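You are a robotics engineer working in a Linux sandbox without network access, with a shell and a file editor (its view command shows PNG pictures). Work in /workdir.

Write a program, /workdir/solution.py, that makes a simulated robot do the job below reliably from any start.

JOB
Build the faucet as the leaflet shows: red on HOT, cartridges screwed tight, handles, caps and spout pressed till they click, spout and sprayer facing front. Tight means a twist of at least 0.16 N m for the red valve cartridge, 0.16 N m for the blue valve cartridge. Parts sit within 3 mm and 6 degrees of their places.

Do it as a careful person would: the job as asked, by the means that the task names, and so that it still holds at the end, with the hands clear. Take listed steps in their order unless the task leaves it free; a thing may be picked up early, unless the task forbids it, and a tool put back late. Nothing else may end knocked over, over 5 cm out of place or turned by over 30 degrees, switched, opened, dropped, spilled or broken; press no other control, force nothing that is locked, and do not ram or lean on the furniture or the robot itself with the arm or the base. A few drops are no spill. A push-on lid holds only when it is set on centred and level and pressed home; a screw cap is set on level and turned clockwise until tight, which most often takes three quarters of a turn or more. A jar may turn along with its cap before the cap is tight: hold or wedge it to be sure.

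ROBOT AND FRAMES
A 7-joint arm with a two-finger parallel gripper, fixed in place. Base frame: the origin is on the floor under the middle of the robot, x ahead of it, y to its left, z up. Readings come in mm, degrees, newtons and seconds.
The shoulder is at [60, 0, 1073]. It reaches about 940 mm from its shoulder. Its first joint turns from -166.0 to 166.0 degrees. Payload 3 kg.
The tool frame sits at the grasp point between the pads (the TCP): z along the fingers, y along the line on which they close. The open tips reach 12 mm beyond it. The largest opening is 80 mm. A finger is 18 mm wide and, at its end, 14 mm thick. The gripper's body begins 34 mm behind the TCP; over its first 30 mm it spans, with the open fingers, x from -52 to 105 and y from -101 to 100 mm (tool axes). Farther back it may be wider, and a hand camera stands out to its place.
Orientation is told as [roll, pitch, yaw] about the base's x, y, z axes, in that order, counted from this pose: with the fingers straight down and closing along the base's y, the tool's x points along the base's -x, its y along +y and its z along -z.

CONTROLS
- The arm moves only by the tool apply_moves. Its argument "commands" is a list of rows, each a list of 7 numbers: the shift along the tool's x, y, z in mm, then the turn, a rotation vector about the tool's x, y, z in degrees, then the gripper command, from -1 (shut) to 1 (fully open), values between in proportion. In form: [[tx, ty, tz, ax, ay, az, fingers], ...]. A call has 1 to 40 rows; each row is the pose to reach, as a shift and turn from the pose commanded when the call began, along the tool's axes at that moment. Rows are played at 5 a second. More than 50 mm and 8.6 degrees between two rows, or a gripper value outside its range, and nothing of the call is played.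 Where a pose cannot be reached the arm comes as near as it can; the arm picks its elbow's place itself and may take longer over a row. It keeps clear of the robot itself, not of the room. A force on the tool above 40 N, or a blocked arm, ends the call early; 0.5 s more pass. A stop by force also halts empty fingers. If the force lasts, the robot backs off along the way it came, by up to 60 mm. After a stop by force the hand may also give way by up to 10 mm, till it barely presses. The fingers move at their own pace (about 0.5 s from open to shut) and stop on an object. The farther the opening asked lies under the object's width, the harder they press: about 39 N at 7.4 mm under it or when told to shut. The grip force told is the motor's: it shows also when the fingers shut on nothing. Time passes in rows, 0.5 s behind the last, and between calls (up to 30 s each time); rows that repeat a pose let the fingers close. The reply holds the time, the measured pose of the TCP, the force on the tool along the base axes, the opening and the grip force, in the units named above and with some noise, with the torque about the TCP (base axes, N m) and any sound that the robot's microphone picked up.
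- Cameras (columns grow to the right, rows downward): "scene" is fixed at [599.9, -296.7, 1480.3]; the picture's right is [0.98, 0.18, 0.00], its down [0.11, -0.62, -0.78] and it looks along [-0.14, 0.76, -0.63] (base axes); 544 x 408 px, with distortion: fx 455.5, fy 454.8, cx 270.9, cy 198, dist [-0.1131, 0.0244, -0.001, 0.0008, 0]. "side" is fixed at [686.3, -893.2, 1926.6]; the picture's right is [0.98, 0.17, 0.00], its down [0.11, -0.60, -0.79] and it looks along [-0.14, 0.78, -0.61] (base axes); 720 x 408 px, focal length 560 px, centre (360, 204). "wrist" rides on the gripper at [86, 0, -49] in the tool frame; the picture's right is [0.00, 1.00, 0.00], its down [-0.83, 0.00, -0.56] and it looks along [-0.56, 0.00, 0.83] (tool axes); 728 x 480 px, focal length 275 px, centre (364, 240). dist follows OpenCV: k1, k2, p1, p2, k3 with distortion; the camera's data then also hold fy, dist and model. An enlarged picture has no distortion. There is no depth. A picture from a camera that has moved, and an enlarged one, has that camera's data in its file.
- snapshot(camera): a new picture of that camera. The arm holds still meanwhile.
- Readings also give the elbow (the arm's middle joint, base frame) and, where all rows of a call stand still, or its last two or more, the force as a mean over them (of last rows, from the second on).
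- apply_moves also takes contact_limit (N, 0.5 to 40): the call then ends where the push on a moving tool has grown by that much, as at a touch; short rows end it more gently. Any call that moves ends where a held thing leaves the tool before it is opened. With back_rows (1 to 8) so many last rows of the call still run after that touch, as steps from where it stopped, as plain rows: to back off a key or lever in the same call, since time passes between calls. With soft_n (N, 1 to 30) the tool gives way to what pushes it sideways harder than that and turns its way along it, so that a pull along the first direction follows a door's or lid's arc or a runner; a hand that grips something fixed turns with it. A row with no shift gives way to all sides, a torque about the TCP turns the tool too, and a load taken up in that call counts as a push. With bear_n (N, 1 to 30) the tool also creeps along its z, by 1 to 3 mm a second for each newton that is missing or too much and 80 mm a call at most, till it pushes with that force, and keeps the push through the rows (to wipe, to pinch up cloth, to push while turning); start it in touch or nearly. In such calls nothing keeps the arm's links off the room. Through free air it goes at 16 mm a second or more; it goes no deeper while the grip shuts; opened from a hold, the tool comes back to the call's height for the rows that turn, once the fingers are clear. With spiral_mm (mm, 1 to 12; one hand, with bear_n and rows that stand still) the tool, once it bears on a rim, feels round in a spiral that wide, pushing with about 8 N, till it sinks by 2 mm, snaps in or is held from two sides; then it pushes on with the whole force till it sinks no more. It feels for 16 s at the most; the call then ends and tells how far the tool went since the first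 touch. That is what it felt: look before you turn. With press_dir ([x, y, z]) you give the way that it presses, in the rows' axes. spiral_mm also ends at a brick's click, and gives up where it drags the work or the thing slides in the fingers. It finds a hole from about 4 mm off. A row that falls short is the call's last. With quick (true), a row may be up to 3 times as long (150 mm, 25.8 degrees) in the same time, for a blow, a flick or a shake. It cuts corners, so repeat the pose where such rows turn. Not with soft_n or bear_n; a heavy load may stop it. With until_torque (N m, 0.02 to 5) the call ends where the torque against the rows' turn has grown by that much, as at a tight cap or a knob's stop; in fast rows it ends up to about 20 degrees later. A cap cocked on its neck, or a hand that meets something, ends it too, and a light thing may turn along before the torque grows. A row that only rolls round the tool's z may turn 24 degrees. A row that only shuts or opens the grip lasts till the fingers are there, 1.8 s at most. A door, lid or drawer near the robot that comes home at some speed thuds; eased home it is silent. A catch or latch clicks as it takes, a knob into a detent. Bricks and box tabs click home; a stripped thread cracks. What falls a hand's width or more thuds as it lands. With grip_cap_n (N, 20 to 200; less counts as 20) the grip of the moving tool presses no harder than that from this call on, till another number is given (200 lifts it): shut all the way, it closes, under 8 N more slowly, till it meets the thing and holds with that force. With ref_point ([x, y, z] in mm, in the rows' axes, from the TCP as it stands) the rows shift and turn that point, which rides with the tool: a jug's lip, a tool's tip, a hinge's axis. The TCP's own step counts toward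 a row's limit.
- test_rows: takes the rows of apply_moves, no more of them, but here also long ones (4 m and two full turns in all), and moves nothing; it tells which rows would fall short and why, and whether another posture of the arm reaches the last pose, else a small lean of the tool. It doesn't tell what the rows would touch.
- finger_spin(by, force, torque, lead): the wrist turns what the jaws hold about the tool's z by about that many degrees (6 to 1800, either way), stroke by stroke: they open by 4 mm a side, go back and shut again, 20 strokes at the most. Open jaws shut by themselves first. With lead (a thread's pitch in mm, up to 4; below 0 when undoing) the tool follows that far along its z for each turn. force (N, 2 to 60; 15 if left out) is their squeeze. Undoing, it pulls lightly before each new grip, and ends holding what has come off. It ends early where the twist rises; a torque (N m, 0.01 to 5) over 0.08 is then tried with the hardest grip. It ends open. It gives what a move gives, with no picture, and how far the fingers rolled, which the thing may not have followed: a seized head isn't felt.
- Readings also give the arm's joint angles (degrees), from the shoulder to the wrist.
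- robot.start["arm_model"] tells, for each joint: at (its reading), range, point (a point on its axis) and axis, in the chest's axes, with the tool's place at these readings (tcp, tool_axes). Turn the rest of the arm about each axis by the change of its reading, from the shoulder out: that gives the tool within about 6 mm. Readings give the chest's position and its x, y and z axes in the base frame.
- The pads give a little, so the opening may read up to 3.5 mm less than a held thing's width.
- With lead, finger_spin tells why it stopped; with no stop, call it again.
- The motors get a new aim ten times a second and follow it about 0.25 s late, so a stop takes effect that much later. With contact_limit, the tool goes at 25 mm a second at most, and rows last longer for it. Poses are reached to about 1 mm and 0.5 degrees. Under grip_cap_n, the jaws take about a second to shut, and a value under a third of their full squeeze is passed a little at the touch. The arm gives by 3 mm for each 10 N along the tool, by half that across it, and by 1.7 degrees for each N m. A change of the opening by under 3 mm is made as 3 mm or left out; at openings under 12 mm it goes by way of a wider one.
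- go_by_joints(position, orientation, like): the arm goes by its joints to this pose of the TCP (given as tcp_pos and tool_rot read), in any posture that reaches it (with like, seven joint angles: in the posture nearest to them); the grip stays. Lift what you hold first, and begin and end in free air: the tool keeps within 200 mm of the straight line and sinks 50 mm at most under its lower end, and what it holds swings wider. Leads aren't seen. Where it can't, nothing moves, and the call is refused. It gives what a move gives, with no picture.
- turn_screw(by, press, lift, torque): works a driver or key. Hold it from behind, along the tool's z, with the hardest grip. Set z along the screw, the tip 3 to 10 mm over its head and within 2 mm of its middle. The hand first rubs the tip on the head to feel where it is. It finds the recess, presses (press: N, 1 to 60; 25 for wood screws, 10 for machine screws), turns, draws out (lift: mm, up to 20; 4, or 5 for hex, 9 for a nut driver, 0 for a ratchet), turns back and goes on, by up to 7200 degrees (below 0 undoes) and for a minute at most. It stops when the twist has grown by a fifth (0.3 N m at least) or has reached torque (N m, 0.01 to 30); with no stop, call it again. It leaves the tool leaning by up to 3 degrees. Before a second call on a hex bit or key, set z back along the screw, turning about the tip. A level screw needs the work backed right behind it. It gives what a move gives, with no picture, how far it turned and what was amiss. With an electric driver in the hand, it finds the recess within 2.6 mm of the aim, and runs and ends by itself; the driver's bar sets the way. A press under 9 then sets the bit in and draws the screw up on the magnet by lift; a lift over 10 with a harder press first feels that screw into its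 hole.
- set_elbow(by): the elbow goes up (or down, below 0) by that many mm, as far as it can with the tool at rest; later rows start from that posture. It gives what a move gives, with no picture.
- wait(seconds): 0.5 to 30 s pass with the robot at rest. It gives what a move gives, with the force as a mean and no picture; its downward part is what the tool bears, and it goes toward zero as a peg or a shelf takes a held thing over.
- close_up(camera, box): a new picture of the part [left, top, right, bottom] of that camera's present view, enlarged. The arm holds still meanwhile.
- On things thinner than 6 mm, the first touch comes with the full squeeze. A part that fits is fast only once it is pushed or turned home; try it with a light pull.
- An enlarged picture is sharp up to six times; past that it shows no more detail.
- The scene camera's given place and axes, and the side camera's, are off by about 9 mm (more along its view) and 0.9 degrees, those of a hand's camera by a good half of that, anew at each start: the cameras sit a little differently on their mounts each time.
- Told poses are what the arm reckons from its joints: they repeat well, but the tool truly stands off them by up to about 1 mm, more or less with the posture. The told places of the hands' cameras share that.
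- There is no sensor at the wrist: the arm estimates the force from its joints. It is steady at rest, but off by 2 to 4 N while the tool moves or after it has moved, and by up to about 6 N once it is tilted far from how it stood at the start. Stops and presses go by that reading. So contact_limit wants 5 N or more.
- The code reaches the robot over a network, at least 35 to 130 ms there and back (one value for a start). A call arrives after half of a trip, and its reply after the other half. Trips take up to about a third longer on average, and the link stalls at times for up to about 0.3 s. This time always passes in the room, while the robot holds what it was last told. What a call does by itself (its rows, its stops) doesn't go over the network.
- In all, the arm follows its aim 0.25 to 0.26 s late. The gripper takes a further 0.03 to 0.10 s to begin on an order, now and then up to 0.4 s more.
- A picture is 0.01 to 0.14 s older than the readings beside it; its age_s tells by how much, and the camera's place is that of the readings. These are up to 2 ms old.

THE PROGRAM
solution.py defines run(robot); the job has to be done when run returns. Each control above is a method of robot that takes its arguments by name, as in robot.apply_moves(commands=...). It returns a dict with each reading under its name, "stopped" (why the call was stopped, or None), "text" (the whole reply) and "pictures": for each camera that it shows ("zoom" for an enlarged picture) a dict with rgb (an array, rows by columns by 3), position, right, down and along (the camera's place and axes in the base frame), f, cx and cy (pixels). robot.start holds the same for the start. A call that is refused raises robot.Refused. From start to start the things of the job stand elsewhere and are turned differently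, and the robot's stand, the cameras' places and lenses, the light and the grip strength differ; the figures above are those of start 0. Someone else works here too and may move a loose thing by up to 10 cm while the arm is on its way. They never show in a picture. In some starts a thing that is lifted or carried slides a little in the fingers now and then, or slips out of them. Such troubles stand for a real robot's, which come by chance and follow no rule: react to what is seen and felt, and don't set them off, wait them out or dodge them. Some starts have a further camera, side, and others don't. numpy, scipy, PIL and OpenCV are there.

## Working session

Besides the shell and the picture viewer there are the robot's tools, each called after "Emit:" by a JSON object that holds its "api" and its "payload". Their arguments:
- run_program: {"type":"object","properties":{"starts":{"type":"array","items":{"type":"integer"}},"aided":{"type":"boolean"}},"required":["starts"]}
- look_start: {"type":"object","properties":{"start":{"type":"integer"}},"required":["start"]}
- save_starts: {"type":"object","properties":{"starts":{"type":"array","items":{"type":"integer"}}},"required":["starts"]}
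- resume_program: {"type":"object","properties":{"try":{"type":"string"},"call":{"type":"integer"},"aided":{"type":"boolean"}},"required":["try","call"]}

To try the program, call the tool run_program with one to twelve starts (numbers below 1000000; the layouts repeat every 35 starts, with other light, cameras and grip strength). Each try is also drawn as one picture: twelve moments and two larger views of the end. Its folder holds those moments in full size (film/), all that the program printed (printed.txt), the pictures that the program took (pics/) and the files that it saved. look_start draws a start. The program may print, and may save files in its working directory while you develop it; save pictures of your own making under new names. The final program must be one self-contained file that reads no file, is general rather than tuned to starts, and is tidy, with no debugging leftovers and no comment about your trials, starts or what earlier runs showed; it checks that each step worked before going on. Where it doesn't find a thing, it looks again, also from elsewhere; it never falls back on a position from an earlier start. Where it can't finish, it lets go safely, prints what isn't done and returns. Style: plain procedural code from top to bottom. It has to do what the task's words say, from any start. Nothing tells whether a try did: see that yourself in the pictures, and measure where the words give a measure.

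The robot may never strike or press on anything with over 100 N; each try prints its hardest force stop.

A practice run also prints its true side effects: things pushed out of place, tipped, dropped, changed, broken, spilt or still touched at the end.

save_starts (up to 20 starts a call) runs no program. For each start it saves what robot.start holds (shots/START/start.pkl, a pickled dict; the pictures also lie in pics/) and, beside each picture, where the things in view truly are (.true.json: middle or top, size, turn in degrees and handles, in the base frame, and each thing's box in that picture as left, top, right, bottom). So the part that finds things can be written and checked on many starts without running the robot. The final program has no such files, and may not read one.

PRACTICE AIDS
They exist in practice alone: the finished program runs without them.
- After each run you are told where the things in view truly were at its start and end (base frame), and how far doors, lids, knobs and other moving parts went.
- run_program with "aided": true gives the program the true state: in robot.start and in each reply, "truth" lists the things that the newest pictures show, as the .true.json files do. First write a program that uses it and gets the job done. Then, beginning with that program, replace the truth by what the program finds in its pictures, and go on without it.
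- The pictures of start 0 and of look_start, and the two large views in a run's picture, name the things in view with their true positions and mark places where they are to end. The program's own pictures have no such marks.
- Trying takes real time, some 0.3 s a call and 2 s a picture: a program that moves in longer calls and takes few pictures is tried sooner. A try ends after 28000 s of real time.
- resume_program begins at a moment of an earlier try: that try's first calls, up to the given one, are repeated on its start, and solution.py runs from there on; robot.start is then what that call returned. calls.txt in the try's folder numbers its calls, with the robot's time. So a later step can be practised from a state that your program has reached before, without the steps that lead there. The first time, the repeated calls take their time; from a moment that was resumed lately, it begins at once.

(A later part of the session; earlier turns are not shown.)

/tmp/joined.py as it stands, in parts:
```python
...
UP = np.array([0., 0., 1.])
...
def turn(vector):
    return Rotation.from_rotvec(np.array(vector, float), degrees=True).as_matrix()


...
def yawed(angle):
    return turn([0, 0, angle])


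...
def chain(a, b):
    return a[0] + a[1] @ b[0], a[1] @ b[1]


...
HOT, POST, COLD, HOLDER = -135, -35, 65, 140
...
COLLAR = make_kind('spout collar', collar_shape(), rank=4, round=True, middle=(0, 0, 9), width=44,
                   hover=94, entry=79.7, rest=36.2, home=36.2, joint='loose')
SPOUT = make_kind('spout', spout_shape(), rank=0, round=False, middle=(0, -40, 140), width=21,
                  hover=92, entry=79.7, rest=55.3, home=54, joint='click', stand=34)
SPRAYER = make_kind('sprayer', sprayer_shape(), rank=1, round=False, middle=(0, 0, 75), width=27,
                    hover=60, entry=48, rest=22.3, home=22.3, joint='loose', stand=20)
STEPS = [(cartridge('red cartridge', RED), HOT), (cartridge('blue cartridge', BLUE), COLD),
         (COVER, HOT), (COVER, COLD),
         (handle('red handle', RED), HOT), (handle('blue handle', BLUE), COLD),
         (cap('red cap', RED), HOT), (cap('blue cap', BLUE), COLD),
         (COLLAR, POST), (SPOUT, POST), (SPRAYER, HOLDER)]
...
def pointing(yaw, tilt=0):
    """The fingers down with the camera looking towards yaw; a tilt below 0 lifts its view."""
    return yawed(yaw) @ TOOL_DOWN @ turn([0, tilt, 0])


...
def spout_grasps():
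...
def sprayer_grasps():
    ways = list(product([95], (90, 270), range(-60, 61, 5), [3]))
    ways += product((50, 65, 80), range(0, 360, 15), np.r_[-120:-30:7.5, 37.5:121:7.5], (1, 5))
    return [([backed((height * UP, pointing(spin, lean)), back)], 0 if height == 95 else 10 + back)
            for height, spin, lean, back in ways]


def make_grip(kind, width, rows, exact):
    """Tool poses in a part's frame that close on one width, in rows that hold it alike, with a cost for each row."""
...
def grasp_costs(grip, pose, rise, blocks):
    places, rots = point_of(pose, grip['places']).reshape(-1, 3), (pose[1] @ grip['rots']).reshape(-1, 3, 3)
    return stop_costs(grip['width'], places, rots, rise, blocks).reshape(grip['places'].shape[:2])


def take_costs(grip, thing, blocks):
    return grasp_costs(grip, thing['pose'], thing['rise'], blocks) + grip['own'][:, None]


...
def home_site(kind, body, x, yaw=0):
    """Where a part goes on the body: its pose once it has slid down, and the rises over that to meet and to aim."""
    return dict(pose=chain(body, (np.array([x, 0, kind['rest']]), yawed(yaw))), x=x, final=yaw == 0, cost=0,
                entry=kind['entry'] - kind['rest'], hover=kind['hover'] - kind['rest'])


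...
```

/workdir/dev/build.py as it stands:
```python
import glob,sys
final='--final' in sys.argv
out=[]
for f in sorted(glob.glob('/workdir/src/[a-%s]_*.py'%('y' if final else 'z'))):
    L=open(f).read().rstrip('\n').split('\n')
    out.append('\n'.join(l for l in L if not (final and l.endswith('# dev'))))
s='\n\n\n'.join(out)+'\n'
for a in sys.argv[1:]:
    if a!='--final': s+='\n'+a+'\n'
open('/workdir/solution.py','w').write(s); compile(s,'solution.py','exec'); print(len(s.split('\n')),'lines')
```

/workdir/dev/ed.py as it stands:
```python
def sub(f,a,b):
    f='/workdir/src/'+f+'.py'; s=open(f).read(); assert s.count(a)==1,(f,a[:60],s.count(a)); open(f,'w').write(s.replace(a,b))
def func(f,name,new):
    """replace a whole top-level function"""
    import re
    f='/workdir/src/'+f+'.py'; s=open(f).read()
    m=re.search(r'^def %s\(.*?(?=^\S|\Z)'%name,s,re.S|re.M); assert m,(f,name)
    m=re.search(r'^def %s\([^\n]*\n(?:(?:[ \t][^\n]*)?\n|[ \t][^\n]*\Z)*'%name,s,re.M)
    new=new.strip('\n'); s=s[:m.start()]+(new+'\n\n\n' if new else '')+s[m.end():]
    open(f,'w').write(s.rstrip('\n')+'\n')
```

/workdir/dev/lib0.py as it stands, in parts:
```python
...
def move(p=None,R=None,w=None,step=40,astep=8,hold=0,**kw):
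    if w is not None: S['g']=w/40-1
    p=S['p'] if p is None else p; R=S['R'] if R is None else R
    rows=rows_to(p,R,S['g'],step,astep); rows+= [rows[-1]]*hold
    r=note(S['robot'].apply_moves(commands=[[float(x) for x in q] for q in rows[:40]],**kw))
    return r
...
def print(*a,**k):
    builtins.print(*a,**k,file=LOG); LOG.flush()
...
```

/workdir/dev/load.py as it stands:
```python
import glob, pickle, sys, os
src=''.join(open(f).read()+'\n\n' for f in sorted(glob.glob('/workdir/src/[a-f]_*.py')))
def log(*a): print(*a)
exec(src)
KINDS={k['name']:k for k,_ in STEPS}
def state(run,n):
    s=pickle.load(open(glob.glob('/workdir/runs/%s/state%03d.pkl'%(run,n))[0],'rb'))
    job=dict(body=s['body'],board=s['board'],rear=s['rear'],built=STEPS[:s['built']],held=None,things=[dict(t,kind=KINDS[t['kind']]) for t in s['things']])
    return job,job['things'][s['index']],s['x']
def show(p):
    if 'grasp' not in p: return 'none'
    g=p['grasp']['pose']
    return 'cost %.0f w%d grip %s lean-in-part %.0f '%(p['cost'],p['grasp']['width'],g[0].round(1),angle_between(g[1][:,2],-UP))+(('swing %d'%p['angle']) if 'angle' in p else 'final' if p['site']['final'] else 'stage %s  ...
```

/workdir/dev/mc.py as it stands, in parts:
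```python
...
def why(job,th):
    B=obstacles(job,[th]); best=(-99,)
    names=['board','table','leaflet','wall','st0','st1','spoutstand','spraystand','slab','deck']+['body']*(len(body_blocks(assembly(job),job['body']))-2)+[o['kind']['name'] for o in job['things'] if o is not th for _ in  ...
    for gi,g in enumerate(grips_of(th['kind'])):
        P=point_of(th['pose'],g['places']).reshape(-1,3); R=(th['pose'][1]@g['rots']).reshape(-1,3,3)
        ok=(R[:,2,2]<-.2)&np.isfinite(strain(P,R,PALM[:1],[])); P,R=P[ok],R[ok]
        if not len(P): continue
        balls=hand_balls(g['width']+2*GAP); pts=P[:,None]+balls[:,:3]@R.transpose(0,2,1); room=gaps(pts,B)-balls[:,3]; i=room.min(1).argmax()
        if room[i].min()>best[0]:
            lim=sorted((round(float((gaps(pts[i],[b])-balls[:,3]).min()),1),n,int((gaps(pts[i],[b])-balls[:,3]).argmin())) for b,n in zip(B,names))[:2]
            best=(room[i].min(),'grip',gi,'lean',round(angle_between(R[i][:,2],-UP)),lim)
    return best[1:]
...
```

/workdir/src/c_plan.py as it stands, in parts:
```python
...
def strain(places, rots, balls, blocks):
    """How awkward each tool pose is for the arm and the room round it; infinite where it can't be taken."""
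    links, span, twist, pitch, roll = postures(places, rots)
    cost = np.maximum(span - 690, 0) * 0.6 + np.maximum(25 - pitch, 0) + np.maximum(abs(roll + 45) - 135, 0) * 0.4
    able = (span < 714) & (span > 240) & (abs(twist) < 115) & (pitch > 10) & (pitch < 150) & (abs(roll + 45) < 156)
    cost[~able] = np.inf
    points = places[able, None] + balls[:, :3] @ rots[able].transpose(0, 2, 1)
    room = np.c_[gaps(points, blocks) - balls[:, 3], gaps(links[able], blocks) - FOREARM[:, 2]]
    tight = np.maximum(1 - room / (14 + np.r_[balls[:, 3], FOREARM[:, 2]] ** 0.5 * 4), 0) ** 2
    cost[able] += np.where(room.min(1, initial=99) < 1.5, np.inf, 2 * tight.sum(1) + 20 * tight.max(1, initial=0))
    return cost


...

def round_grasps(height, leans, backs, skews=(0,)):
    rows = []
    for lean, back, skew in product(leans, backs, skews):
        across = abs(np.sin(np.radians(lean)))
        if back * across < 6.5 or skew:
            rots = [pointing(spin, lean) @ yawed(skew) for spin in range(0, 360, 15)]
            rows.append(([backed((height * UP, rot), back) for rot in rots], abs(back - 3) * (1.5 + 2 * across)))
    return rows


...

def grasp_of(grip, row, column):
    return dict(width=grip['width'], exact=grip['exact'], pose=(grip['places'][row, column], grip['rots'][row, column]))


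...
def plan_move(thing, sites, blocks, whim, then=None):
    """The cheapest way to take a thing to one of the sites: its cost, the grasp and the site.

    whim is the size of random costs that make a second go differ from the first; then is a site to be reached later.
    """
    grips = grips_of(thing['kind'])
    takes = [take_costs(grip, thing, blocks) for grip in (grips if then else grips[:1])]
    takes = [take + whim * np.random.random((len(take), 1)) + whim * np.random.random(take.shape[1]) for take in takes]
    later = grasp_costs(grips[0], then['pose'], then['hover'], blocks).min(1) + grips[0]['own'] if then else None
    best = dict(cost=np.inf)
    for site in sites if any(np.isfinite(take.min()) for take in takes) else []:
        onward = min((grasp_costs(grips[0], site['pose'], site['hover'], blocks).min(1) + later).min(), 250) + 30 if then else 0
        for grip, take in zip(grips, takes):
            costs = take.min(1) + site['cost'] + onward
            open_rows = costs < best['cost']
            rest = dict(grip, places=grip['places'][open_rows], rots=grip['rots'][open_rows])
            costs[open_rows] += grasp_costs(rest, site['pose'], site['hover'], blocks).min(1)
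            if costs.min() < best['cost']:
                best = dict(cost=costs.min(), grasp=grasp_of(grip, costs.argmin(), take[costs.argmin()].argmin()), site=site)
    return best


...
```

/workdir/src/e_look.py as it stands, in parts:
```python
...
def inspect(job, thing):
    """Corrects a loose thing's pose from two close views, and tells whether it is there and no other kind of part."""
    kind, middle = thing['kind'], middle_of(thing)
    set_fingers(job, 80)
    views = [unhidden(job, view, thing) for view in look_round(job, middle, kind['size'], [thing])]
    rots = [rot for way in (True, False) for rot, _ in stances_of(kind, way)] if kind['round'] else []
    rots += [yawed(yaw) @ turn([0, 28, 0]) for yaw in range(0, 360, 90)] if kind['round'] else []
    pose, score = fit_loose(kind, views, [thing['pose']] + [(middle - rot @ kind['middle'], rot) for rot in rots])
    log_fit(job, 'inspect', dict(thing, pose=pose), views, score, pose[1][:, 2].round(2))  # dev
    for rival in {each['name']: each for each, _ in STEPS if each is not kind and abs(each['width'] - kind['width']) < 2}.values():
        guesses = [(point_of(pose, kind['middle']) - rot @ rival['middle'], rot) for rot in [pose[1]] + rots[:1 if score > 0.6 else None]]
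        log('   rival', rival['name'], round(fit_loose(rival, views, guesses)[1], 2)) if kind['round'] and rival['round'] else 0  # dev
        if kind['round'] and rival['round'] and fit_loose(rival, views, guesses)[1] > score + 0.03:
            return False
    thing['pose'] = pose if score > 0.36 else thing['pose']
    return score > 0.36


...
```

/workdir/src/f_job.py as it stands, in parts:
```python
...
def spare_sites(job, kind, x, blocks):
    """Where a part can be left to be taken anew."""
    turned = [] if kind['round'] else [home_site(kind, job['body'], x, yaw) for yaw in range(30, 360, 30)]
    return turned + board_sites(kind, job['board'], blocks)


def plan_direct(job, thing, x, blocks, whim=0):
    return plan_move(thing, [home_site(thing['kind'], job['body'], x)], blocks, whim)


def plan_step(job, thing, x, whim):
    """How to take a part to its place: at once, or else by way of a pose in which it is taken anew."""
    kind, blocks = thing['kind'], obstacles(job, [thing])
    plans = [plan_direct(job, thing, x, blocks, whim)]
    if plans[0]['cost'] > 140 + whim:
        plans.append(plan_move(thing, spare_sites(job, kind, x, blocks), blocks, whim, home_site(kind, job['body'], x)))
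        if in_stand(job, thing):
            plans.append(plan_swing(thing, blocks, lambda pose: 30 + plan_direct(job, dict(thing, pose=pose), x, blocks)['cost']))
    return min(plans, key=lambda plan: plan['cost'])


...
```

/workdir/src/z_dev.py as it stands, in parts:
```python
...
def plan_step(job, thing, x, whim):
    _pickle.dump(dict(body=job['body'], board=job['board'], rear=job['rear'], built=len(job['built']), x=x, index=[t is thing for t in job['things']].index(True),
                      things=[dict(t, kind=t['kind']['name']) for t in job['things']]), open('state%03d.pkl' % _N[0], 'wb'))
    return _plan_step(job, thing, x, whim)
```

```bash
cd /workdir && python3 - <<'E'
import sys; sys.path.insert(0,'dev')
from ed import *
func('c_plan','round_grasps','''
def round_grasps(height, ways):
    """Rows of tool poses all round a part's axis. A way is a lean, a skew about the fingers and how far aside and back."""
    rows = []
    for lean, skew, aside, back in ways:
        rots = [pointing(spin, lean) @ yawed(skew) for spin in range(0, 360, 15)]
        cost = abs(back - 3) * (1.5 + 2 * abs(np.sin(np.radians(lean)))) + 3 * abs(aside)
        rows.append(([(height * UP + rot @ [aside, 0, -back], rot) for rot in rots], cost))
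    return rows
''')
func('c_plan','grips_of','''
def round_grips(kind):
    width, length = kind['width'], kind['skin'][:, 2].max()
    square = [(lean, 0, 0, back) for lean, back in product(np.arange(-180, 180, 7.5), (0.5, 3, 5.5, 8, 10.5))
              if back * abs(np.sin(np.radians(lean))) < 6.5]
    grips = [make_grip(kind, width, round_grasps(kind['middle'][2], square), True)]
    for skew in (0, 30, 60, 90):
        ways = product((-120, -105, -90, -75, -60, 60, 75, 90, 105, 120), {skew, -skew}, (-4, 0, 4), (width / 5, width / 5 + 3))
        height = length / 2 if skew else kind['middle'][2]
        grips.append(make_grip(kind, yawed(skew)[0] @ [width, -length, 0], round_grasps(height, ways), False))
    if 'stem' in kind:
        grips.append(make_grip(kind, kind['stem'][1], round_grasps(kind['stem'][0], square[::2]), False))
    return grips


def grips_of(kind):
    """The exact grip with which a kind of part is fitted, and after it the rough ones that serve only to move it."""
    if 'grips' not in kind and kind['round']:
        kind['grips'] = round_grips(kind)
    elif 'grips' not in kind:
        kind['grips'] = [make_grip(kind, kind['width'], spout_grasps() if kind is SPOUT else sprayer_grasps(), True)]
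    return kind['grips']
''')
sub('c_plan',"""    cost[able] += np.where(room.min(1, initial=99) < 1.5, np.inf, 2 * tight.sum(1) + 20 * tight.max(1, initial=0))
""","""    least = room.min(1, initial=99)
    cost[able] += np.where(least < 0, np.inf, 2 * tight.sum(1) + 20 * tight.max(1, initial=0) + 150 * np.maximum(1.5 - least, 0))
""")
func('c_plan','plan_move','''
def plan_move(thing, sites, blocks, whim, then=()):
    """The cheapest way to take a thing to one of the sites: its cost, the grasp and the site.

    whim is the size of random costs that make a second go differ from the first.
    then lists the sites of which one is to be reached by the next move.
    """
    grips = grips_of(thing['kind'])
    takes = [take_costs(grip, thing, blocks) for grip in (grips if then else grips[:1])]
    takes = [take + whim * np.random.random((len(take), 1)) + whim * np.random.random(take.shape[1]) for take in takes]
    later = np.min([site_costs(grips[0], site, blocks) + site['cost'] for site in then], 0) + grips[0]['own'] if then else 0
    best = dict(cost=np.inf)
    for site in sites if any(np.isfinite(take.min()) for take in takes) else []:
        onward = min((site_costs(grips[0], site, blocks) + later).min(), 400) + 30 if then else 0
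        for grip, take in zip(grips, takes):
            costs = take.min(1) + onward + site['cost'] / 3
            open_rows = costs < best['cost']
            costs[open_rows] += site_costs(dict(grip, places=grip['places'][open_rows], rots=grip['rots'][open_rows]), site, blocks)
            if costs.min() < best['cost']:
                best = dict(cost=costs.min(), grasp=grasp_of(grip, costs.argmin(), take[costs.argmin()].argmin()), site=site)
    return best
''')
sub('c_plan',"""def grasp_of(grip""","""def site_costs(grip, site, blocks):
    return grasp_costs(grip, site['pose'], site['hover'], blocks).min(1)


def grasp_of(grip""")
sub('c_plan',"costs = take.min(1) + onward + site['cost'] / 3","costs = take.min(1) + site['cost'] + onward")
sub('f_job',"""        plans.append(plan_move(thing, spare_sites(job, kind, x, blocks), blocks, whim, home_site(kind, job['body'], x)))
""","""        sites = spare_sites(job, kind, x, blocks)
        upright = [dict(site, cost=100) for site in sites if site['pose'][1][2, 2] > 0.9]
        plans.append(plan_move(thing, sites, blocks, whim, [home_site(kind, job['body'], x)] + upright[::2]))
""")
sub('e_look',"""    thing['pose'] = pose if score > 0.36 else thing['pose']
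""","""    # The collar is the same either way up.
    pose = chain(pose, (2 * kind['middle'], turn([0, 180, 0]))) if kind is COLLAR and pose[1][2, 2] < -0.3 else pose
    thing['pose'] = pose if score > 0.36 else thing['pose']
""")
E
cat > /tmp/t.py <<'E'
import sys,time; sys.path.insert(0,'/workdir/dev')
from load import *
job=dict(body=(np.array([597.,548,752]),yawed(-43)),board=(np.array([501.,460,752]),yawed(-45)),rear=192,built=STEPS[:8],held=None,things=[])
job['things']=[dict(kind=SPOUT,pose=(np.array([339.,791,752]),yawed(-45))),dict(kind=SPRAYER,pose=(np.array([812.,290,752]),yawed(-45)))]
for yaw in range(0,360,60):
    th=dict(kind=COLLAR,pose=(np.array([338.,497,773]),yawed(yaw)@turn([0,90,0])),rise=50,on_body=False)
    t=time.time(); print(yaw,show(plan_step(dict(job,things=job['things']+[th]),th,POST,0)),round(time.time()-t))
E
python3 /tmp/t.py; (python3 dev/mc.py 1 100 "range(9)" > /tmp/a.txt &  python3 dev/mc.py 2 100 "range(9)" > /tmp/b.txt; wait); cat /tmp/a.txt /tmp/b.txt | cut -c1-200
```

```text
0 cost 193 w44 grip [-5.2  0.  18.1] lean-in-part 30 stage [558. 262. 752.] axis [0. 0. 1.] 12
60 cost 294 w44 grip [-3.  0.  9.] lean-in-part 90 stage [294. 517. 774.] axis [1. 0. 0.] 12
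120 cost 295 w44 grip [-3.  0.  9.] lean-in-part 90 stage [294. 517. 774.] axis [1. 0. 0.] 13
180 cost 188 w44 grip [-5.2  0.  18.1] lean-in-part 30 stage [558. 262. 752.] axis [0. 0. 1.] 13
240 cost 294 w44 grip [-3.  0.  9.] lean-in-part 90 stage [312. 517. 774.] axis [-1.  0.  0.] 13
300 cost 188 w44 grip [-5.2  0.  18.1] lean-in-part 30 stage [558. 262. 752.] axis [0. 0. 1.] 15
20 red handle board [-341.   29.] body [-320.  -91.] lev 0 r533 axis [-0.8  0.6  0. ] grip 2 lean 41 [(8.6, 'board', 1), (9.4, 'spout', 68)]
17 red cap board [-323.  -11.] body [-323.  -51.] lev 0 r746 axis [-0.3 -0.9  0. ] grip 4 lean 30 [(2.8, 'board', 7), (4.2, 'spout', 73)]
24 red cartridge board [-284.  159.] body [-277.   13.] lev 0 r829 axis [-0.4  0.9  0. ] grip 2 lean 15 [(3.4, 'board', 25), (6.6, 'spout', 70)]
11 blue cap board [65. -9.] body [ 65. -49.] lev 22.4 r563 axis [ 0. -0. -1.] grip 0 lean 38 [(-1.2, 'deck', 18), (1.6, 'slab', 24)]
32 red cap board [-194.   35.] body [-194.   -5.] lev 0 r703 axis [0.8 0.7 0. ] grip 3 lean 15 [(-3.3, 'board', 1), (-0.2, 'slab', 25)]
32 valve cover board [399. 144.] body [399. 104.] lev 0 r872 axis [ 0. -0. -1.] grip 1 lean 60 [(-6.6, 'sprayer', 58), (-4.2, 'board', 72)]
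4 red cap board [-75. -26.] body [-76. -66.] lev 0 r560 axis [-0.  0. -1.] grip 0 lean 0 [(-1.2, 'slab', 27), (-0.7, 'board', 0)]
6 valve cover board [-357.   59.] body [-358.   20.] lev 0 r786 axis [-0.8 -0.6  0. ] grip 3 lean 47 [(2.5, 'spoutstand', 8), (3.9, 'spout', 8)]
8 of 81
7 blue cap board [ 45. 159.] body [-36. -44.] lev 22.4 r811 axis [ 0. -0. -1.] grip 0 lean 15 [(-6.8, 'body', 68), (-6.7, 'deck', 31)]
1 of 79
```

```bash
cd /workdir && python3 dev/build.py
```

```text
1697 lines
```

Emit:
{"api": "run_program", "payload": {"starts": [15,23,24,25,26,27,28,29,31,33,34,41]}}

```text
start 15: the program ran to its end; ended at 778 s after 396 calls; force stops 0; side effects: none; picture: runs/023_start15/film.png
truly, at the start (base frame, mm): faucet body middle [597.0, 548.0, 792.0], turned -43.0 degrees; valve cover middle [194.0, 592.0, 770.0], turned 92.0 degrees; valve cover middle [510.0, 435.0, 770.0], turned -128.0 degrees; spout collar middle [221.0, 493.0, 757.0], turned -125.0 degrees; side sprayer middle [806.0, 283.0, 808.0], turned -45.0 degrees; red valve cartridge middle [388.0, 686.0, 778.0], turned -45.0 degrees; red ringed handle middle [281.0, 576.0, 771.0], turned -24.0 degrees; red index cap middle [356.0, 485.0, 759.0], turned -45.0 degrees; blue valve cartridge middle [727.0, 346.0, 778.0], turned -45.0 degrees; blue ringed handle middle [599.0, 240.0, 771.0], turned -45.0 degrees; blue index cap middle [525.0, 314.0, 759.0], turned -45.0 degrees; gooseneck spout middle [296.0, 750.0, 860.0], turned -45.0 degrees
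truly, at the end (base frame, mm): faucet body middle [597.0, 548.0, 792.0], turned -43.0 degrees; valve cover middle [644.0, 503.0, 806.0], turned 44.0 degrees; valve cover middle [498.0, 640.0, 806.0], turned -98.0 degrees; spout collar middle [572.0, 572.0, 797.0], turned 80.0 degrees; side sprayer middle [694.0, 447.0, 830.0], turned -43.0 degrees; red valve cartridge middle [499.0, 641.0, 815.0], turned -100.0 degrees; red ringed handle middle [499.0, 641.0, 844.0], turned 36.0 degrees; red index cap middle [499.0, 641.0, 863.0], turned -100.0 degrees; blue valve cartridge middle [644.0, 503.0, 815.0], turned 16.0 degrees; blue ringed handle middle [644.0, 503.0, 844.0], turned 0.0 degrees; blue index cap middle [644.0, 503.0, 863.0], turned -41.0 degrees; gooseneck spout middle [533.0, 531.0, 916.0], turned -43.0 degrees; gray kit board middle [501.0, 460.0, 763.0], turned -45.0 degrees

start 23: the program ran to its end; ended at 760 s after 394 calls; force stops 0; side effects: none; picture: runs/023_start23/film.png
truly, at the start (base frame, mm): faucet body middle [496.0, 435.0, 792.0], turned -45.0 degrees; valve cover middle [458.0, 316.0, 770.0], turned 38.0 degrees; valve cover middle [417.0, 238.0, 770.0], turned 31.0 degrees; spout collar middle [259.0, 426.0, 761.0], turned -56.0 degrees; side sprayer middle [772.0, 230.0, 808.0], turned -45.0 degrees; red valve cartridge middle [356.0, 634.0, 778.0], turned -45.0 degrees; red ringed handle middle [249.0, 508.0, 771.0], turned -45.0 degrees; red index cap middle [322.0, 433.0, 759.0], turned -45.0 degrees; blue valve cartridge middle [693.0, 293.0, 778.0], turned -45.0 degrees; blue ringed handle middle [565.0, 188.0, 771.0], turned -45.0 degrees; blue index cap middle [491.0, 262.0, 759.0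], turned -45.0 degrees; gooseneck spout middle [263.0, 698.0, 860.0], turned -46.0 degrees; gray kit board middle [467.0, 407.0, 763.0], turned -45.0 degrees
truly, at the end (base frame, mm): faucet body middle [495.0, 435.0, 792.0], turned -45.0 degrees; valve cover middle [401.0, 531.0, 806.0], turned 57.0 degrees; valve cover middle [540.0, 389.0, 806.0], turned 24.0 degrees; spout collar middle [471.0, 459.0, 797.0], turned -68.0 degrees; side sprayer middle [588.0, 330.0, 830.0], turned -45.0 degrees; red valve cartridge middle [400.0, 531.0, 815.0], turned -55.0 degrees; red ringed handle middle [400.0, 531.0, 844.0], turned -55.0 degrees; red index cap middle [400.0, 531.0, 863.0], turned -45.0 degrees; blue valve cartridge middle [541.0, 389.0, 815.0], turned -1.0 degrees; blue ringed handle middle [541.0, 389.0, 844.0], turned -26.0 degrees; blue index cap middle [541.0, 389.0, 863.0], turned -41.0 degrees; gooseneck spout middle [430.0, 420.0, 916.0], turned -46.0 degrees; gray kit board middle [467.0, 407.0, 763.0], turned -45.0 degrees

start 24: the program ran to its end; ended at 771 s after 373 calls; force stops 0; side effects: none; picture: runs/023_start24/film.png
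truly, at the start (base frame, mm): faucet body middle [598.0, -383.0, 792.0], turned -151.0 degrees; valve cover middle [644.0, -52.0, 770.0], turned -158.0 degrees; valve cover middle [295.0, -382.0, 770.0], turned -45.0 degrees; spout collar middle [378.0, -524.0, 761.0], turned 101.0 degrees; side sprayer middle [364.0, -662.0, 808.0], turned -134.0 degrees; red valve cartridge middle [760.0, -238.0, 778.0], turned -134.0 degrees; red ringed handle middle [624.0, -144.0, 771.0], turned -72.0 degrees; red index cap middle [558.0, -209.0, 759.0], turned -134.0 degrees; blue valve cartridge middle [425.0, -582.0, 778.0], turned -134.0 degrees; blue ringed handle middle [317.0, -456.0, 771.0], turned -134.0 degrees; blue index cap middle [391.0, -380.0, 759.0], turned -134.0 degrees; gooseneck spout middle [823.0, -145.0, 860.0], turned -135.0 degrees; gray kit board middle [535.0, -354.0, 763.0], turned -134.0 degrees
truly, at the end (base frame, mm): faucet body middle [598.0, -383.0, 792.0], turned -151.0 degrees; valve cover middle [715.0, -317.0, 806.0], turned -178.0 degrees; valve cover middle [542.0, -414.0, 806.0], turned -15.0 degrees; spout collar middle [628.0, -366.0, 797.0], turned -179.0 degrees; side sprayer middle [472.0, -445.0, 830.0], turned -151.0 degrees; red valve cartridge middle [716.0, -317.0, 815.0], turned 146.0 degrees; red ringed handle middle [716.0, -317.0, 844.0], turned -82.0 degrees; red index cap middle [716.0, -317.0, 863.0], turned -139.0 degrees; blue valve cartridge middle [541.0, -415.0, 815.0], turned -28.0 degrees; blue ringed handle middle [541.0, -415.0, 844.0], turned -114.0 degrees; blue index cap middle [541.0, -415.0, 863.0], turned -122.0 degrees; gooseneck spout middle [601.0, -316.0, 916.0], turned -151.0 degrees; gray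 kit board middle [535.0, -354.0, 763.0], turned -134.0 degrees

start 25: the program ran to its end; ended at 860 s after 452 calls; force stops 0; side effects: none; picture: runs/023_start25/film.png
truly, at the start (base frame, mm): faucet body middle [420.0, 521.0, 792.0], turned -45.0 degrees; valve cover middle [112.0, 657.0, 770.0], turned -131.0 degrees; valve cover middle [495.0, 604.0, 770.0], turned 95.0 degrees; spout collar middle [401.0, 696.0, 761.0], turned 149.0 degrees; side sprayer middle [698.0, 319.0, 808.0], turned -45.0 degrees; red valve cartridge middle [278.0, 719.0, 778.0], turned -45.0 degrees; red ringed handle middle [173.0, 591.0, 771.0], turned -45.0 degrees; red index cap middle [247.0, 517.0, 759.0], turned -45.0 degrees; blue valve cartridge middle [617.0, 359.0, 767.0], turned -141.0 degrees; blue ringed handle middle [499.0, 268.0, 771.0], turned 54.0 degrees; blue index cap middle [417.0, 348.0, 759.0], turned -45.0 degrees; gooseneck spout middle [185.0, 782.0, 860.0], turned -45.0 degrees; gray kit board middle [392.0, 493.0, 763.0], turned -45.0 degrees
truly, at the end (base frame, mm): faucet body middle [420.0, 521.0, 792.0], turned -45.0 degrees; valve cover middle [466.0, 475.0, 806.0], turned -130.0 degrees; valve cover middle [324.0, 616.0, 806.0], turned 110.0 degrees; spout collar middle [395.0, 546.0, 797.0], turned -130.0 degrees; side sprayer middle [514.0, 417.0, 830.0], turned -44.0 degrees; red valve cartridge middle [324.0, 616.0, 815.0], turned -95.0 degrees; red ringed handle middle [324.0, 616.0, 844.0], turned -59.0 degrees; red index cap middle [324.0, 616.0, 863.0], turned -50.0 degrees; blue valve cartridge middle [466.0, 475.0, 815.0], turned 165.0 degrees; blue ringed handle middle [466.0, 475.0, 844.0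], turned 74.0 degrees; blue index cap middle [466.0, 475.0, 863.0], turned -40.0 degrees; gooseneck spout middle [355.0, 506.0, 916.0], turned -45.0 degrees; gray kit board middle [392.0, 493.0, 763.0], turned -45.0 degrees

start 26: the program ran to its end; ended at 895 s after 453 calls; force stops 0; side effects: none; picture: runs/023_start26/film.png
truly, at the start (base frame, mm): faucet body middle [390.0, 517.0, 792.0], turned 70.0 degrees; valve cover middle [249.0, 660.0, 770.0], turned -90.0 degrees; valve cover middle [426.0, 250.0, 770.0], turned -171.0 degrees; spout collar middle [91.0, 604.0, 761.0], turned -133.0 degrees; side sprayer middle [707.0, 325.0, 808.0], turned -44.0 degrees; red valve cartridge middle [285.0, 723.0, 778.0], turned -44.0 degrees; red ringed handle middle [180.0, 595.0, 771.0], turned -44.0 degrees; red index cap middle [223.0, 572.0, 759.0], turned 77.0 degrees; blue valve cartridge middle [631.0, 359.0, 767.0], turned -67.0 degrees; blue ringed handle middle [501.0, 279.0, 771.0], turned -44.0 degrees; blue index cap middle [450.0, 331.0, 759.0], turned -122.0 degrees; gooseneck spout middle [191.0, 785.0, 860.0], turned -45.0 degrees
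truly, at the end (base frame, mm): faucet body middle [390.0, 517.0, 792.0], turned 70.0 degrees; valve cover middle [413.0, 578.0, 806.0], turned -120.0 degrees; valve cover middle [345.0, 390.0, 806.0], turned -150.0 degrees; spout collar middle [378.0, 484.0, 797.0], turned 150.0 degrees; side sprayer middle [445.0, 646.0, 830.0], turned 70.0 degrees; red valve cartridge middle [344.0, 390.0, 815.0], turned -109.0 degrees; red ringed handle middle [344.0, 390.0, 844.0], turned -100.0 degrees; red index cap middle [344.0, 390.0, 863.0], turned 57.0 degrees; blue valve cartridge middle [413.0, 578.0, 815.0], turned -44.0 degrees; blue ringed handle middle [413.0, 578.0, 844.0], turned 178.0 degrees; blue index cap middle [413.0, 578.0, 863.0], turned -73.0 degrees; gooseneck spout middle [432.0, 465.0, 916.0], turned 70.0 degrees; gray kit board middle [400.0, 498.0, 763.0], turned -44.0 degrees

start 27: the program ran to its end; ended at 796 s after 390 calls; force stops 0; side effects: none; picture: runs/023_start27/film.png
truly, at the start (base frame, mm): faucet body middle [594.0, -116.0, 792.0], turned 88.0 degrees; valve cover middle [457.0, 190.0, 770.0], turned -11.0 degrees; valve cover middle [601.0, -462.0, 770.0], turned -80.0 degrees; spout collar middle [428.0, -104.0, 761.0], turned 106.0 degrees; side sprayer middle [667.0, -457.0, 808.0], turned -92.0 degrees; red valve cartridge middle [675.0, 123.0, 778.0], turned -92.0 degrees; red ringed handle middle [510.0, 114.0, 771.0], turned -92.0 degrees; red index cap middle [512.0, 32.0, 759.0], turned -95.0 degrees; blue valve cartridge middle [658.0, -357.0, 778.0], turned -92.0 degrees; blue ringed handle middle [494.0, -336.0, 771.0], turned -92.0 degrees; blue index cap middle [501.0, -260.0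, 759.0], turned 137.0 degrees; gooseneck spout middle [659.0, 234.0, 860.0], turned -92.0 degrees; gray kit board middle [587.0, -114.0, 763.0], turned -92.0 degrees
truly, at the end (base frame, mm): faucet body middle [593.0, -116.0, 792.0], turned 88.0 degrees; valve cover middle [595.0, -51.0, 806.0], turned -20.0 degrees; valve cover middle [589.0, -251.0, 806.0], turned -36.0 degrees; spout collar middle [592.0, -152.0, 797.0], turned -158.0 degrees; side sprayer middle [604.0, 24.0, 830.0], turned 88.0 degrees; red valve cartridge middle [589.0, -251.0, 815.0], turned 172.0 degrees; red ringed handle middle [589.0, -251.0, 844.0], turned -117.0 degrees; red index cap middle [589.0, -251.0, 863.0], turned -109.0 degrees; blue valve cartridge middle [595.0, -51.0, 815.0], turned -67.0 degrees; blue ringed handle middle [595.0, -51.0, 844.0], turned -91.0 degrees; blue index cap middle [595.0, -51.0, 863.0], turned 132.0 degrees; gooseneck spout middle [649.0, -152.0, 916.0], turned 89.0 degrees; gray kit board middle [587.0, -114.0, 763.0], turned -92.0 degrees

start 28: the program ran to its end; ended at 805 s after 377 calls; force stops 0; side effects: none; picture: runs/023_start28/film.png
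truly, at the start (base frame, mm): faucet body middle [382.0, 555.0, 792.0], turned -45.0 degrees; valve cover middle [244.0, 516.0, 770.0], turned 146.0 degrees; valve cover middle [508.0, 362.0, 770.0], turned -52.0 degrees; spout collar middle [443.0, 668.0, 761.0], turned 135.0 degrees; side sprayer middle [660.0, 353.0, 808.0], turned -45.0 degrees; red valve cartridge middle [239.0, 752.0, 778.0], turned -45.0 degrees; red ringed handle middle [134.0, 624.0, 771.0], turned -45.0 degrees; red index cap middle [189.0, 544.0, 759.0], turned 56.0 degrees; blue valve cartridge middle [580.0, 414.0, 778.0], turned -45.0 degrees; blue ringed handle middle [454.0, 308.0, 771.0], turned -45.0 degrees; blue index cap middle [396.0, 348.0, 759.0], turned 50.0 degrees; gooseneck spout middle [146.0, 815.0, 860.0], turned -45.0 degrees
truly, at the end (base frame, mm): faucet body middle [381.0, 554.0, 792.0], turned -45.0 degrees; valve cover middle [285.0, 648.0, 806.0], turned 131.0 degrees; valve cover middle [428.0, 508.0, 806.0], turned 18.0 degrees; spout collar middle [357.0, 579.0, 797.0], turned 168.0 degrees; side sprayer middle [475.0, 451.0, 830.0], turned -45.0 degrees; red valve cartridge middle [285.0, 649.0, 815.0], turned -80.0 degrees; red ringed handle middle [285.0, 649.0, 844.0], turned -54.0 degrees; red index cap middle [285.0, 649.0, 863.0], turned 50.0 degrees; blue valve cartridge middle [428.0, 508.0, 815.0], turned 15.0 degrees; blue ringed handle middle [428.0, 508.0, 844.0], turned -30.0 degrees; blue index cap middle [428.0, 508.0, 863.0], turned 62.0 degrees; gooseneck spout middle [317.0, 538.0, 916.0], turned -44.0 degrees; gray kit board middle [354.0, 526.0, 763.0], turned -45.0 degrees

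start 29: the program ran to its end; ended at 2118 s after 1156 calls; force stops 0; side effects: none; picture: runs/023_start29/film.png
truly, at the start (base frame, mm): faucet body middle [413.0, 465.0, 792.0], turned 145.0 degrees; valve cover middle [186.0, 397.0, 770.0], turned 153.0 degrees; valve cover middle [251.0, 361.0, 770.0], turned -11.0 degrees; spout collar middle [339.0, 349.0, 761.0], turned -133.0 degrees; side sprayer middle [651.0, 260.0, 808.0], turned -45.0 degrees; red valve cartridge middle [234.0, 664.0, 778.0], turned -45.0 degrees; red ringed handle middle [128.0, 537.0, 771.0], turned -45.0 degrees; red index cap middle [154.0, 486.0, 759.0], turned 35.0 degrees; blue valve cartridge middle [572.0, 323.0, 778.0], turned -45.0 degrees; blue ringed handle middle [430.0, 227.0, 771.0], turned -17.0 degrees; blue index cap middle [370.0, 292.0, 759.0], turned -45.0 degrees; gooseneck spout middle [142.0, 728.0, 860.0], turned -46.0 degrees; gray kit board middle [346.0, 437.0, 763.0], turned -45.0 degrees
truly, at the end (base frame, mm): faucet body middle [413.0, 464.0, 792.0], turned 145.0 degrees; valve cover middle [360.0, 502.0, 806.0], turned 153.0 degrees; valve cover middle [523.0, 386.0, 806.0], turned -7.0 degrees; spout collar middle [441.0, 444.0, 797.0], turned -83.0 degrees; side sprayer middle [247.0, 571.0, 796.0], turned 62.0 degrees; red valve cartridge middle [523.0, 386.0, 815.0], turned -110.0 degrees; red ringed handle middle [523.0, 386.0, 844.0], turned -130.0 degrees; red index cap middle [523.0, 386.0, 863.0], turned -5.0 degrees; blue valve cartridge middle [360.0, 502.0, 815.0], turned 31.0 degrees; blue ringed handle middle [360.0, 502.0, 845.0], turned 8.0 degrees; blue index cap middle [360.0, 502.0, 863.0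], turned -30.0 degrees; gooseneck spout middle [474.0, 491.0, 916.0], turned 145.0 degrees; gray kit board middle [347.0, 437.0, 763.0], turned -45.0 degrees
Stopped: the sprayer is not to be seen. Not done: sprayer

start 31: the program ran to its end; ended at 982 s after 476 calls; force stops 0; side effects: none; picture: runs/023_start31/film.png
truly, at the start (base frame, mm): faucet body middle [413.0, 470.0, 792.0], turned -47.0 degrees; valve cover middle [121.0, 752.0, 770.0], turned 30.0 degrees; valve cover middle [692.0, 159.0, 770.0], turned 147.0 degrees; spout collar middle [567.0, 265.0, 761.0], turned 159.0 degrees; side sprayer middle [683.0, 257.0, 808.0], turned -47.0 degrees; red valve cartridge middle [278.0, 673.0, 778.0], turned -47.0 degrees; red ringed handle middle [176.0, 531.0, 771.0], turned 165.0 degrees; red index cap middle [240.0, 473.0, 759.0], turned -47.0 degrees; blue valve cartridge middle [606.0, 322.0, 778.0], turned -47.0 degrees; blue ringed handle middle [475.0, 197.0, 771.0], turned 58.0 degrees; blue index cap middle [404.0, 297.0, 759.0], turned -47.0 degrees; gooseneck spout middle [188.0, 740.0, 860.0], turned -47.0 degrees
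truly, at the end (base frame, mm): faucet body middle [413.0, 470.0, 792.0], turned -47.0 degrees; valve cover middle [321.0, 569.0, 806.0], turned -170.0 degrees; valve cover middle [457.0, 423.0, 806.0], turned 127.0 degrees; spout collar middle [389.0, 496.0, 797.0], turned -106.0 degrees; side sprayer middle [502.0, 362.0, 830.0], turned -46.0 degrees; red valve cartridge middle [321.0, 569.0, 815.0], turned -81.0 degrees; red ringed handle middle [321.0, 569.0, 844.0], turned 155.0 degrees; red index cap middle [321.0, 569.0, 863.0], turned -39.0 degrees; blue valve cartridge middle [457.0, 422.0, 815.0], turned 59.0 degrees; blue ringed handle middle [457.0, 422.0, 844.0], turned 125.0 degrees; blue index cap middle [457.0, 422.0, 863.0], turned -41.0 degrees; gooseneck spout middle [347.0, 457.0, 916.0], turned -47.0 degrees; gray kit board middle [384.0, 443.0, 763.0], turned -47.0 degrees

start 33: the program ran to its end; ended at 1053 s after 514 calls; force stops 0; side effects: none; picture: runs/023_start33/film.png
truly, at the start (base frame, mm): faucet body middle [591.0, 523.0, 792.0], turned -42.0 degrees; valve cover middle [204.0, 753.0, 770.0], turned 103.0 degrees; valve cover middle [729.0, 195.0, 770.0], turned -142.0 degrees; spout collar middle [514.0, 351.0, 761.0], turned -159.0 degrees; side sprayer middle [819.0, 305.0, 808.0], turned -43.0 degrees; red valve cartridge middle [388.0, 693.0, 778.0], turned -43.0 degrees; red ringed handle middle [286.0, 562.0, 771.0], turned -43.0 degrees; red index cap middle [311.0, 518.0, 759.0], turned -130.0 degrees; blue valve cartridge middle [738.0, 364.0, 778.0], turned -43.0 degrees; blue ringed handle middle [602.0, 247.0, 771.0], turned -135.0 degrees; blue index cap middle [559.0, 290.0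, 759.0], turned -55.0 degrees; gooseneck spout middle [293.0, 753.0, 860.0], turned -43.0 degrees; gray kit board middle [508.0, 470.0, 763.0], turned -43.0 degrees
truly, at the end (base frame, mm): faucet body middle [591.0, 523.0, 792.0], turned -42.0 degrees; valve cover middle [490.0, 612.0, 806.0], turned 37.0 degrees; valve cover middle [639.0, 479.0, 806.0], turned -122.0 degrees; spout collar middle [564.0, 546.0, 797.0], turned 150.0 degrees; side sprayer middle [689.0, 424.0, 830.0], turned -42.0 degrees; red valve cartridge middle [490.0, 613.0, 815.0], turned -111.0 degrees; red ringed handle middle [490.0, 613.0, 844.0], turned -44.0 degrees; red index cap middle [490.0, 613.0, 863.0], turned -140.0 degrees; blue valve cartridge middle [639.0, 479.0, 815.0], turned 13.0 degrees; blue ringed handle middle [639.0, 479.0, 844.0], turned -120.0 degrees; blue index cap middle [639.0, 479.0, 863.0], turned -44.0 degrees; gooseneck spout middle [527.0, 504.0, 916.0], turned -42.0 degrees

start 34: the program ran to its end; ended at 804 s after 394 calls; force stops 0; side effects: none; picture: runs/023_start34/film.png
truly, at the start (base frame, mm): faucet body middle [497.0, -361.0, 792.0], turned 50.0 degrees; valve cover middle [455.0, -124.0, 770.0], turned -70.0 degrees; valve cover middle [292.0, -240.0, 770.0], turned -130.0 degrees; spout collar middle [512.0, -23.0, 758.0], turned 107.0 degrees; side sprayer middle [256.0, -612.0, 808.0], turned -138.0 degrees; red valve cartridge middle [677.0, -213.0, 778.0], turned -138.0 degrees; red ringed handle middle [555.0, -101.0, 771.0], turned -138.0 degrees; red index cap middle [507.0, -156.0, 759.0], turned -32.0 degrees; blue valve cartridge middle [322.0, -536.0, 778.0], turned -138.0 degrees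; blue ringed handle middle [222.0, -404.0, 771.0], turned -138.0 degrees; blue index cap middle [297.0, -361.0, 759.0], turned -161.0 degrees; gooseneck spout middle [745.0, -123.0, 860.0], turned -138.0 degrees; gray kit board middle [446.0, -315.0, 763.0], turned -138.0 degrees
truly, at the end (base frame, mm): faucet body middle [497.0, -360.0, 792.0], turned 50.0 degrees; valve cover middle [538.0, -310.0, 806.0], turned -80.0 degrees; valve cover middle [410.0, -463.0, 806.0], turned -140.0 degrees; spout collar middle [474.0, -386.0, 797.0], turned -116.0 degrees; side sprayer middle [593.0, -259.0, 830.0], turned 50.0 degrees; red valve cartridge middle [410.0, -464.0, 815.0], turned 144.0 degrees; red ringed handle middle [410.0, -464.0, 844.0], turned -177.0 degrees; red index cap middle [410.0, -464.0, 863.0], turned -67.0 degrees; blue valve cartridge middle [538.0, -311.0, 815.0], turned -77.0 degrees; blue ringed handle middle [538.0, -311.0, 844.0], turned -103.0 degrees; blue index cap middle [538.0, -311.0, 863.0], turned -136.0 degrees; gooseneck spout middle [518.0, -423.0, 916.0], turned 50.0 degrees; gray kit board middle [446.0, -315.0, 763.0], turned -138.0 degrees

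start 41: the program ran to its end; ended at 903 s after 409 calls; force stops 0; side effects: none; picture: runs/023_start41/film.png
truly, at the start (base frame, mm): faucet body middle [531.0, 484.0, 792.0], turned -45.0 degrees; valve cover middle [297.0, 843.0, 770.0], turned 98.0 degrees; valve cover middle [477.0, 280.0, 770.0], turned -157.0 degrees; spout collar middle [247.0, 463.0, 757.0], turned 84.0 degrees; side sprayer middle [808.0, 281.0, 808.0], turned -45.0 degrees; red valve cartridge middle [387.0, 659.0, 767.0], turned -112.0 degrees; red ringed handle middle [283.0, 555.0, 771.0], turned -45.0 degrees; red index cap middle [321.0, 522.0, 759.0], turned 142.0 degrees; blue valve cartridge middle [729.0, 343.0, 778.0], turned -45.0 degrees; blue ringed handle middle [607.0, 251.0, 771.0], turned 160.0 degrees; blue index cap middle [527.0, 311.0, 759.0], turned -45.0 degrees; gooseneck spout middle [296.0, 745.0, 860.0], turned -45.0 degrees; gray kit board middle [502.0, 456.0, 763.0], turned -45.0 degrees
truly, at the end (base frame, mm): faucet body middle [530.0, 484.0, 792.0], turned -45.0 degrees; valve cover middle [436.0, 580.0, 806.0], turned 77.0 degrees; valve cover middle [576.0, 438.0, 806.0], turned -172.0 degrees; spout collar middle [505.0, 509.0, 797.0], turned 176.0 degrees; side sprayer middle [624.0, 379.0, 830.0], turned -43.0 degrees; red valve cartridge middle [435.0, 580.0, 815.0], turned 163.0 degrees; red ringed handle middle [435.0, 580.0, 844.0], turned -69.0 degrees; red index cap middle [435.0, 580.0, 863.0], turned 137.0 degrees; blue valve cartridge middle [576.0, 438.0, 815.0], turned -106.0 degrees; blue ringed handle middle [576.0, 438.0, 844.0], turned 175.0 degrees; blue index cap middle [576.0, 438.0,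 863.0], turned -41.0 degrees; gooseneck spout middle [465.0, 469.0, 916.0], turned -45.0 degrees; gray kit board middle [503.0, 456.0, 763.0], turned -45.0 degrees
```

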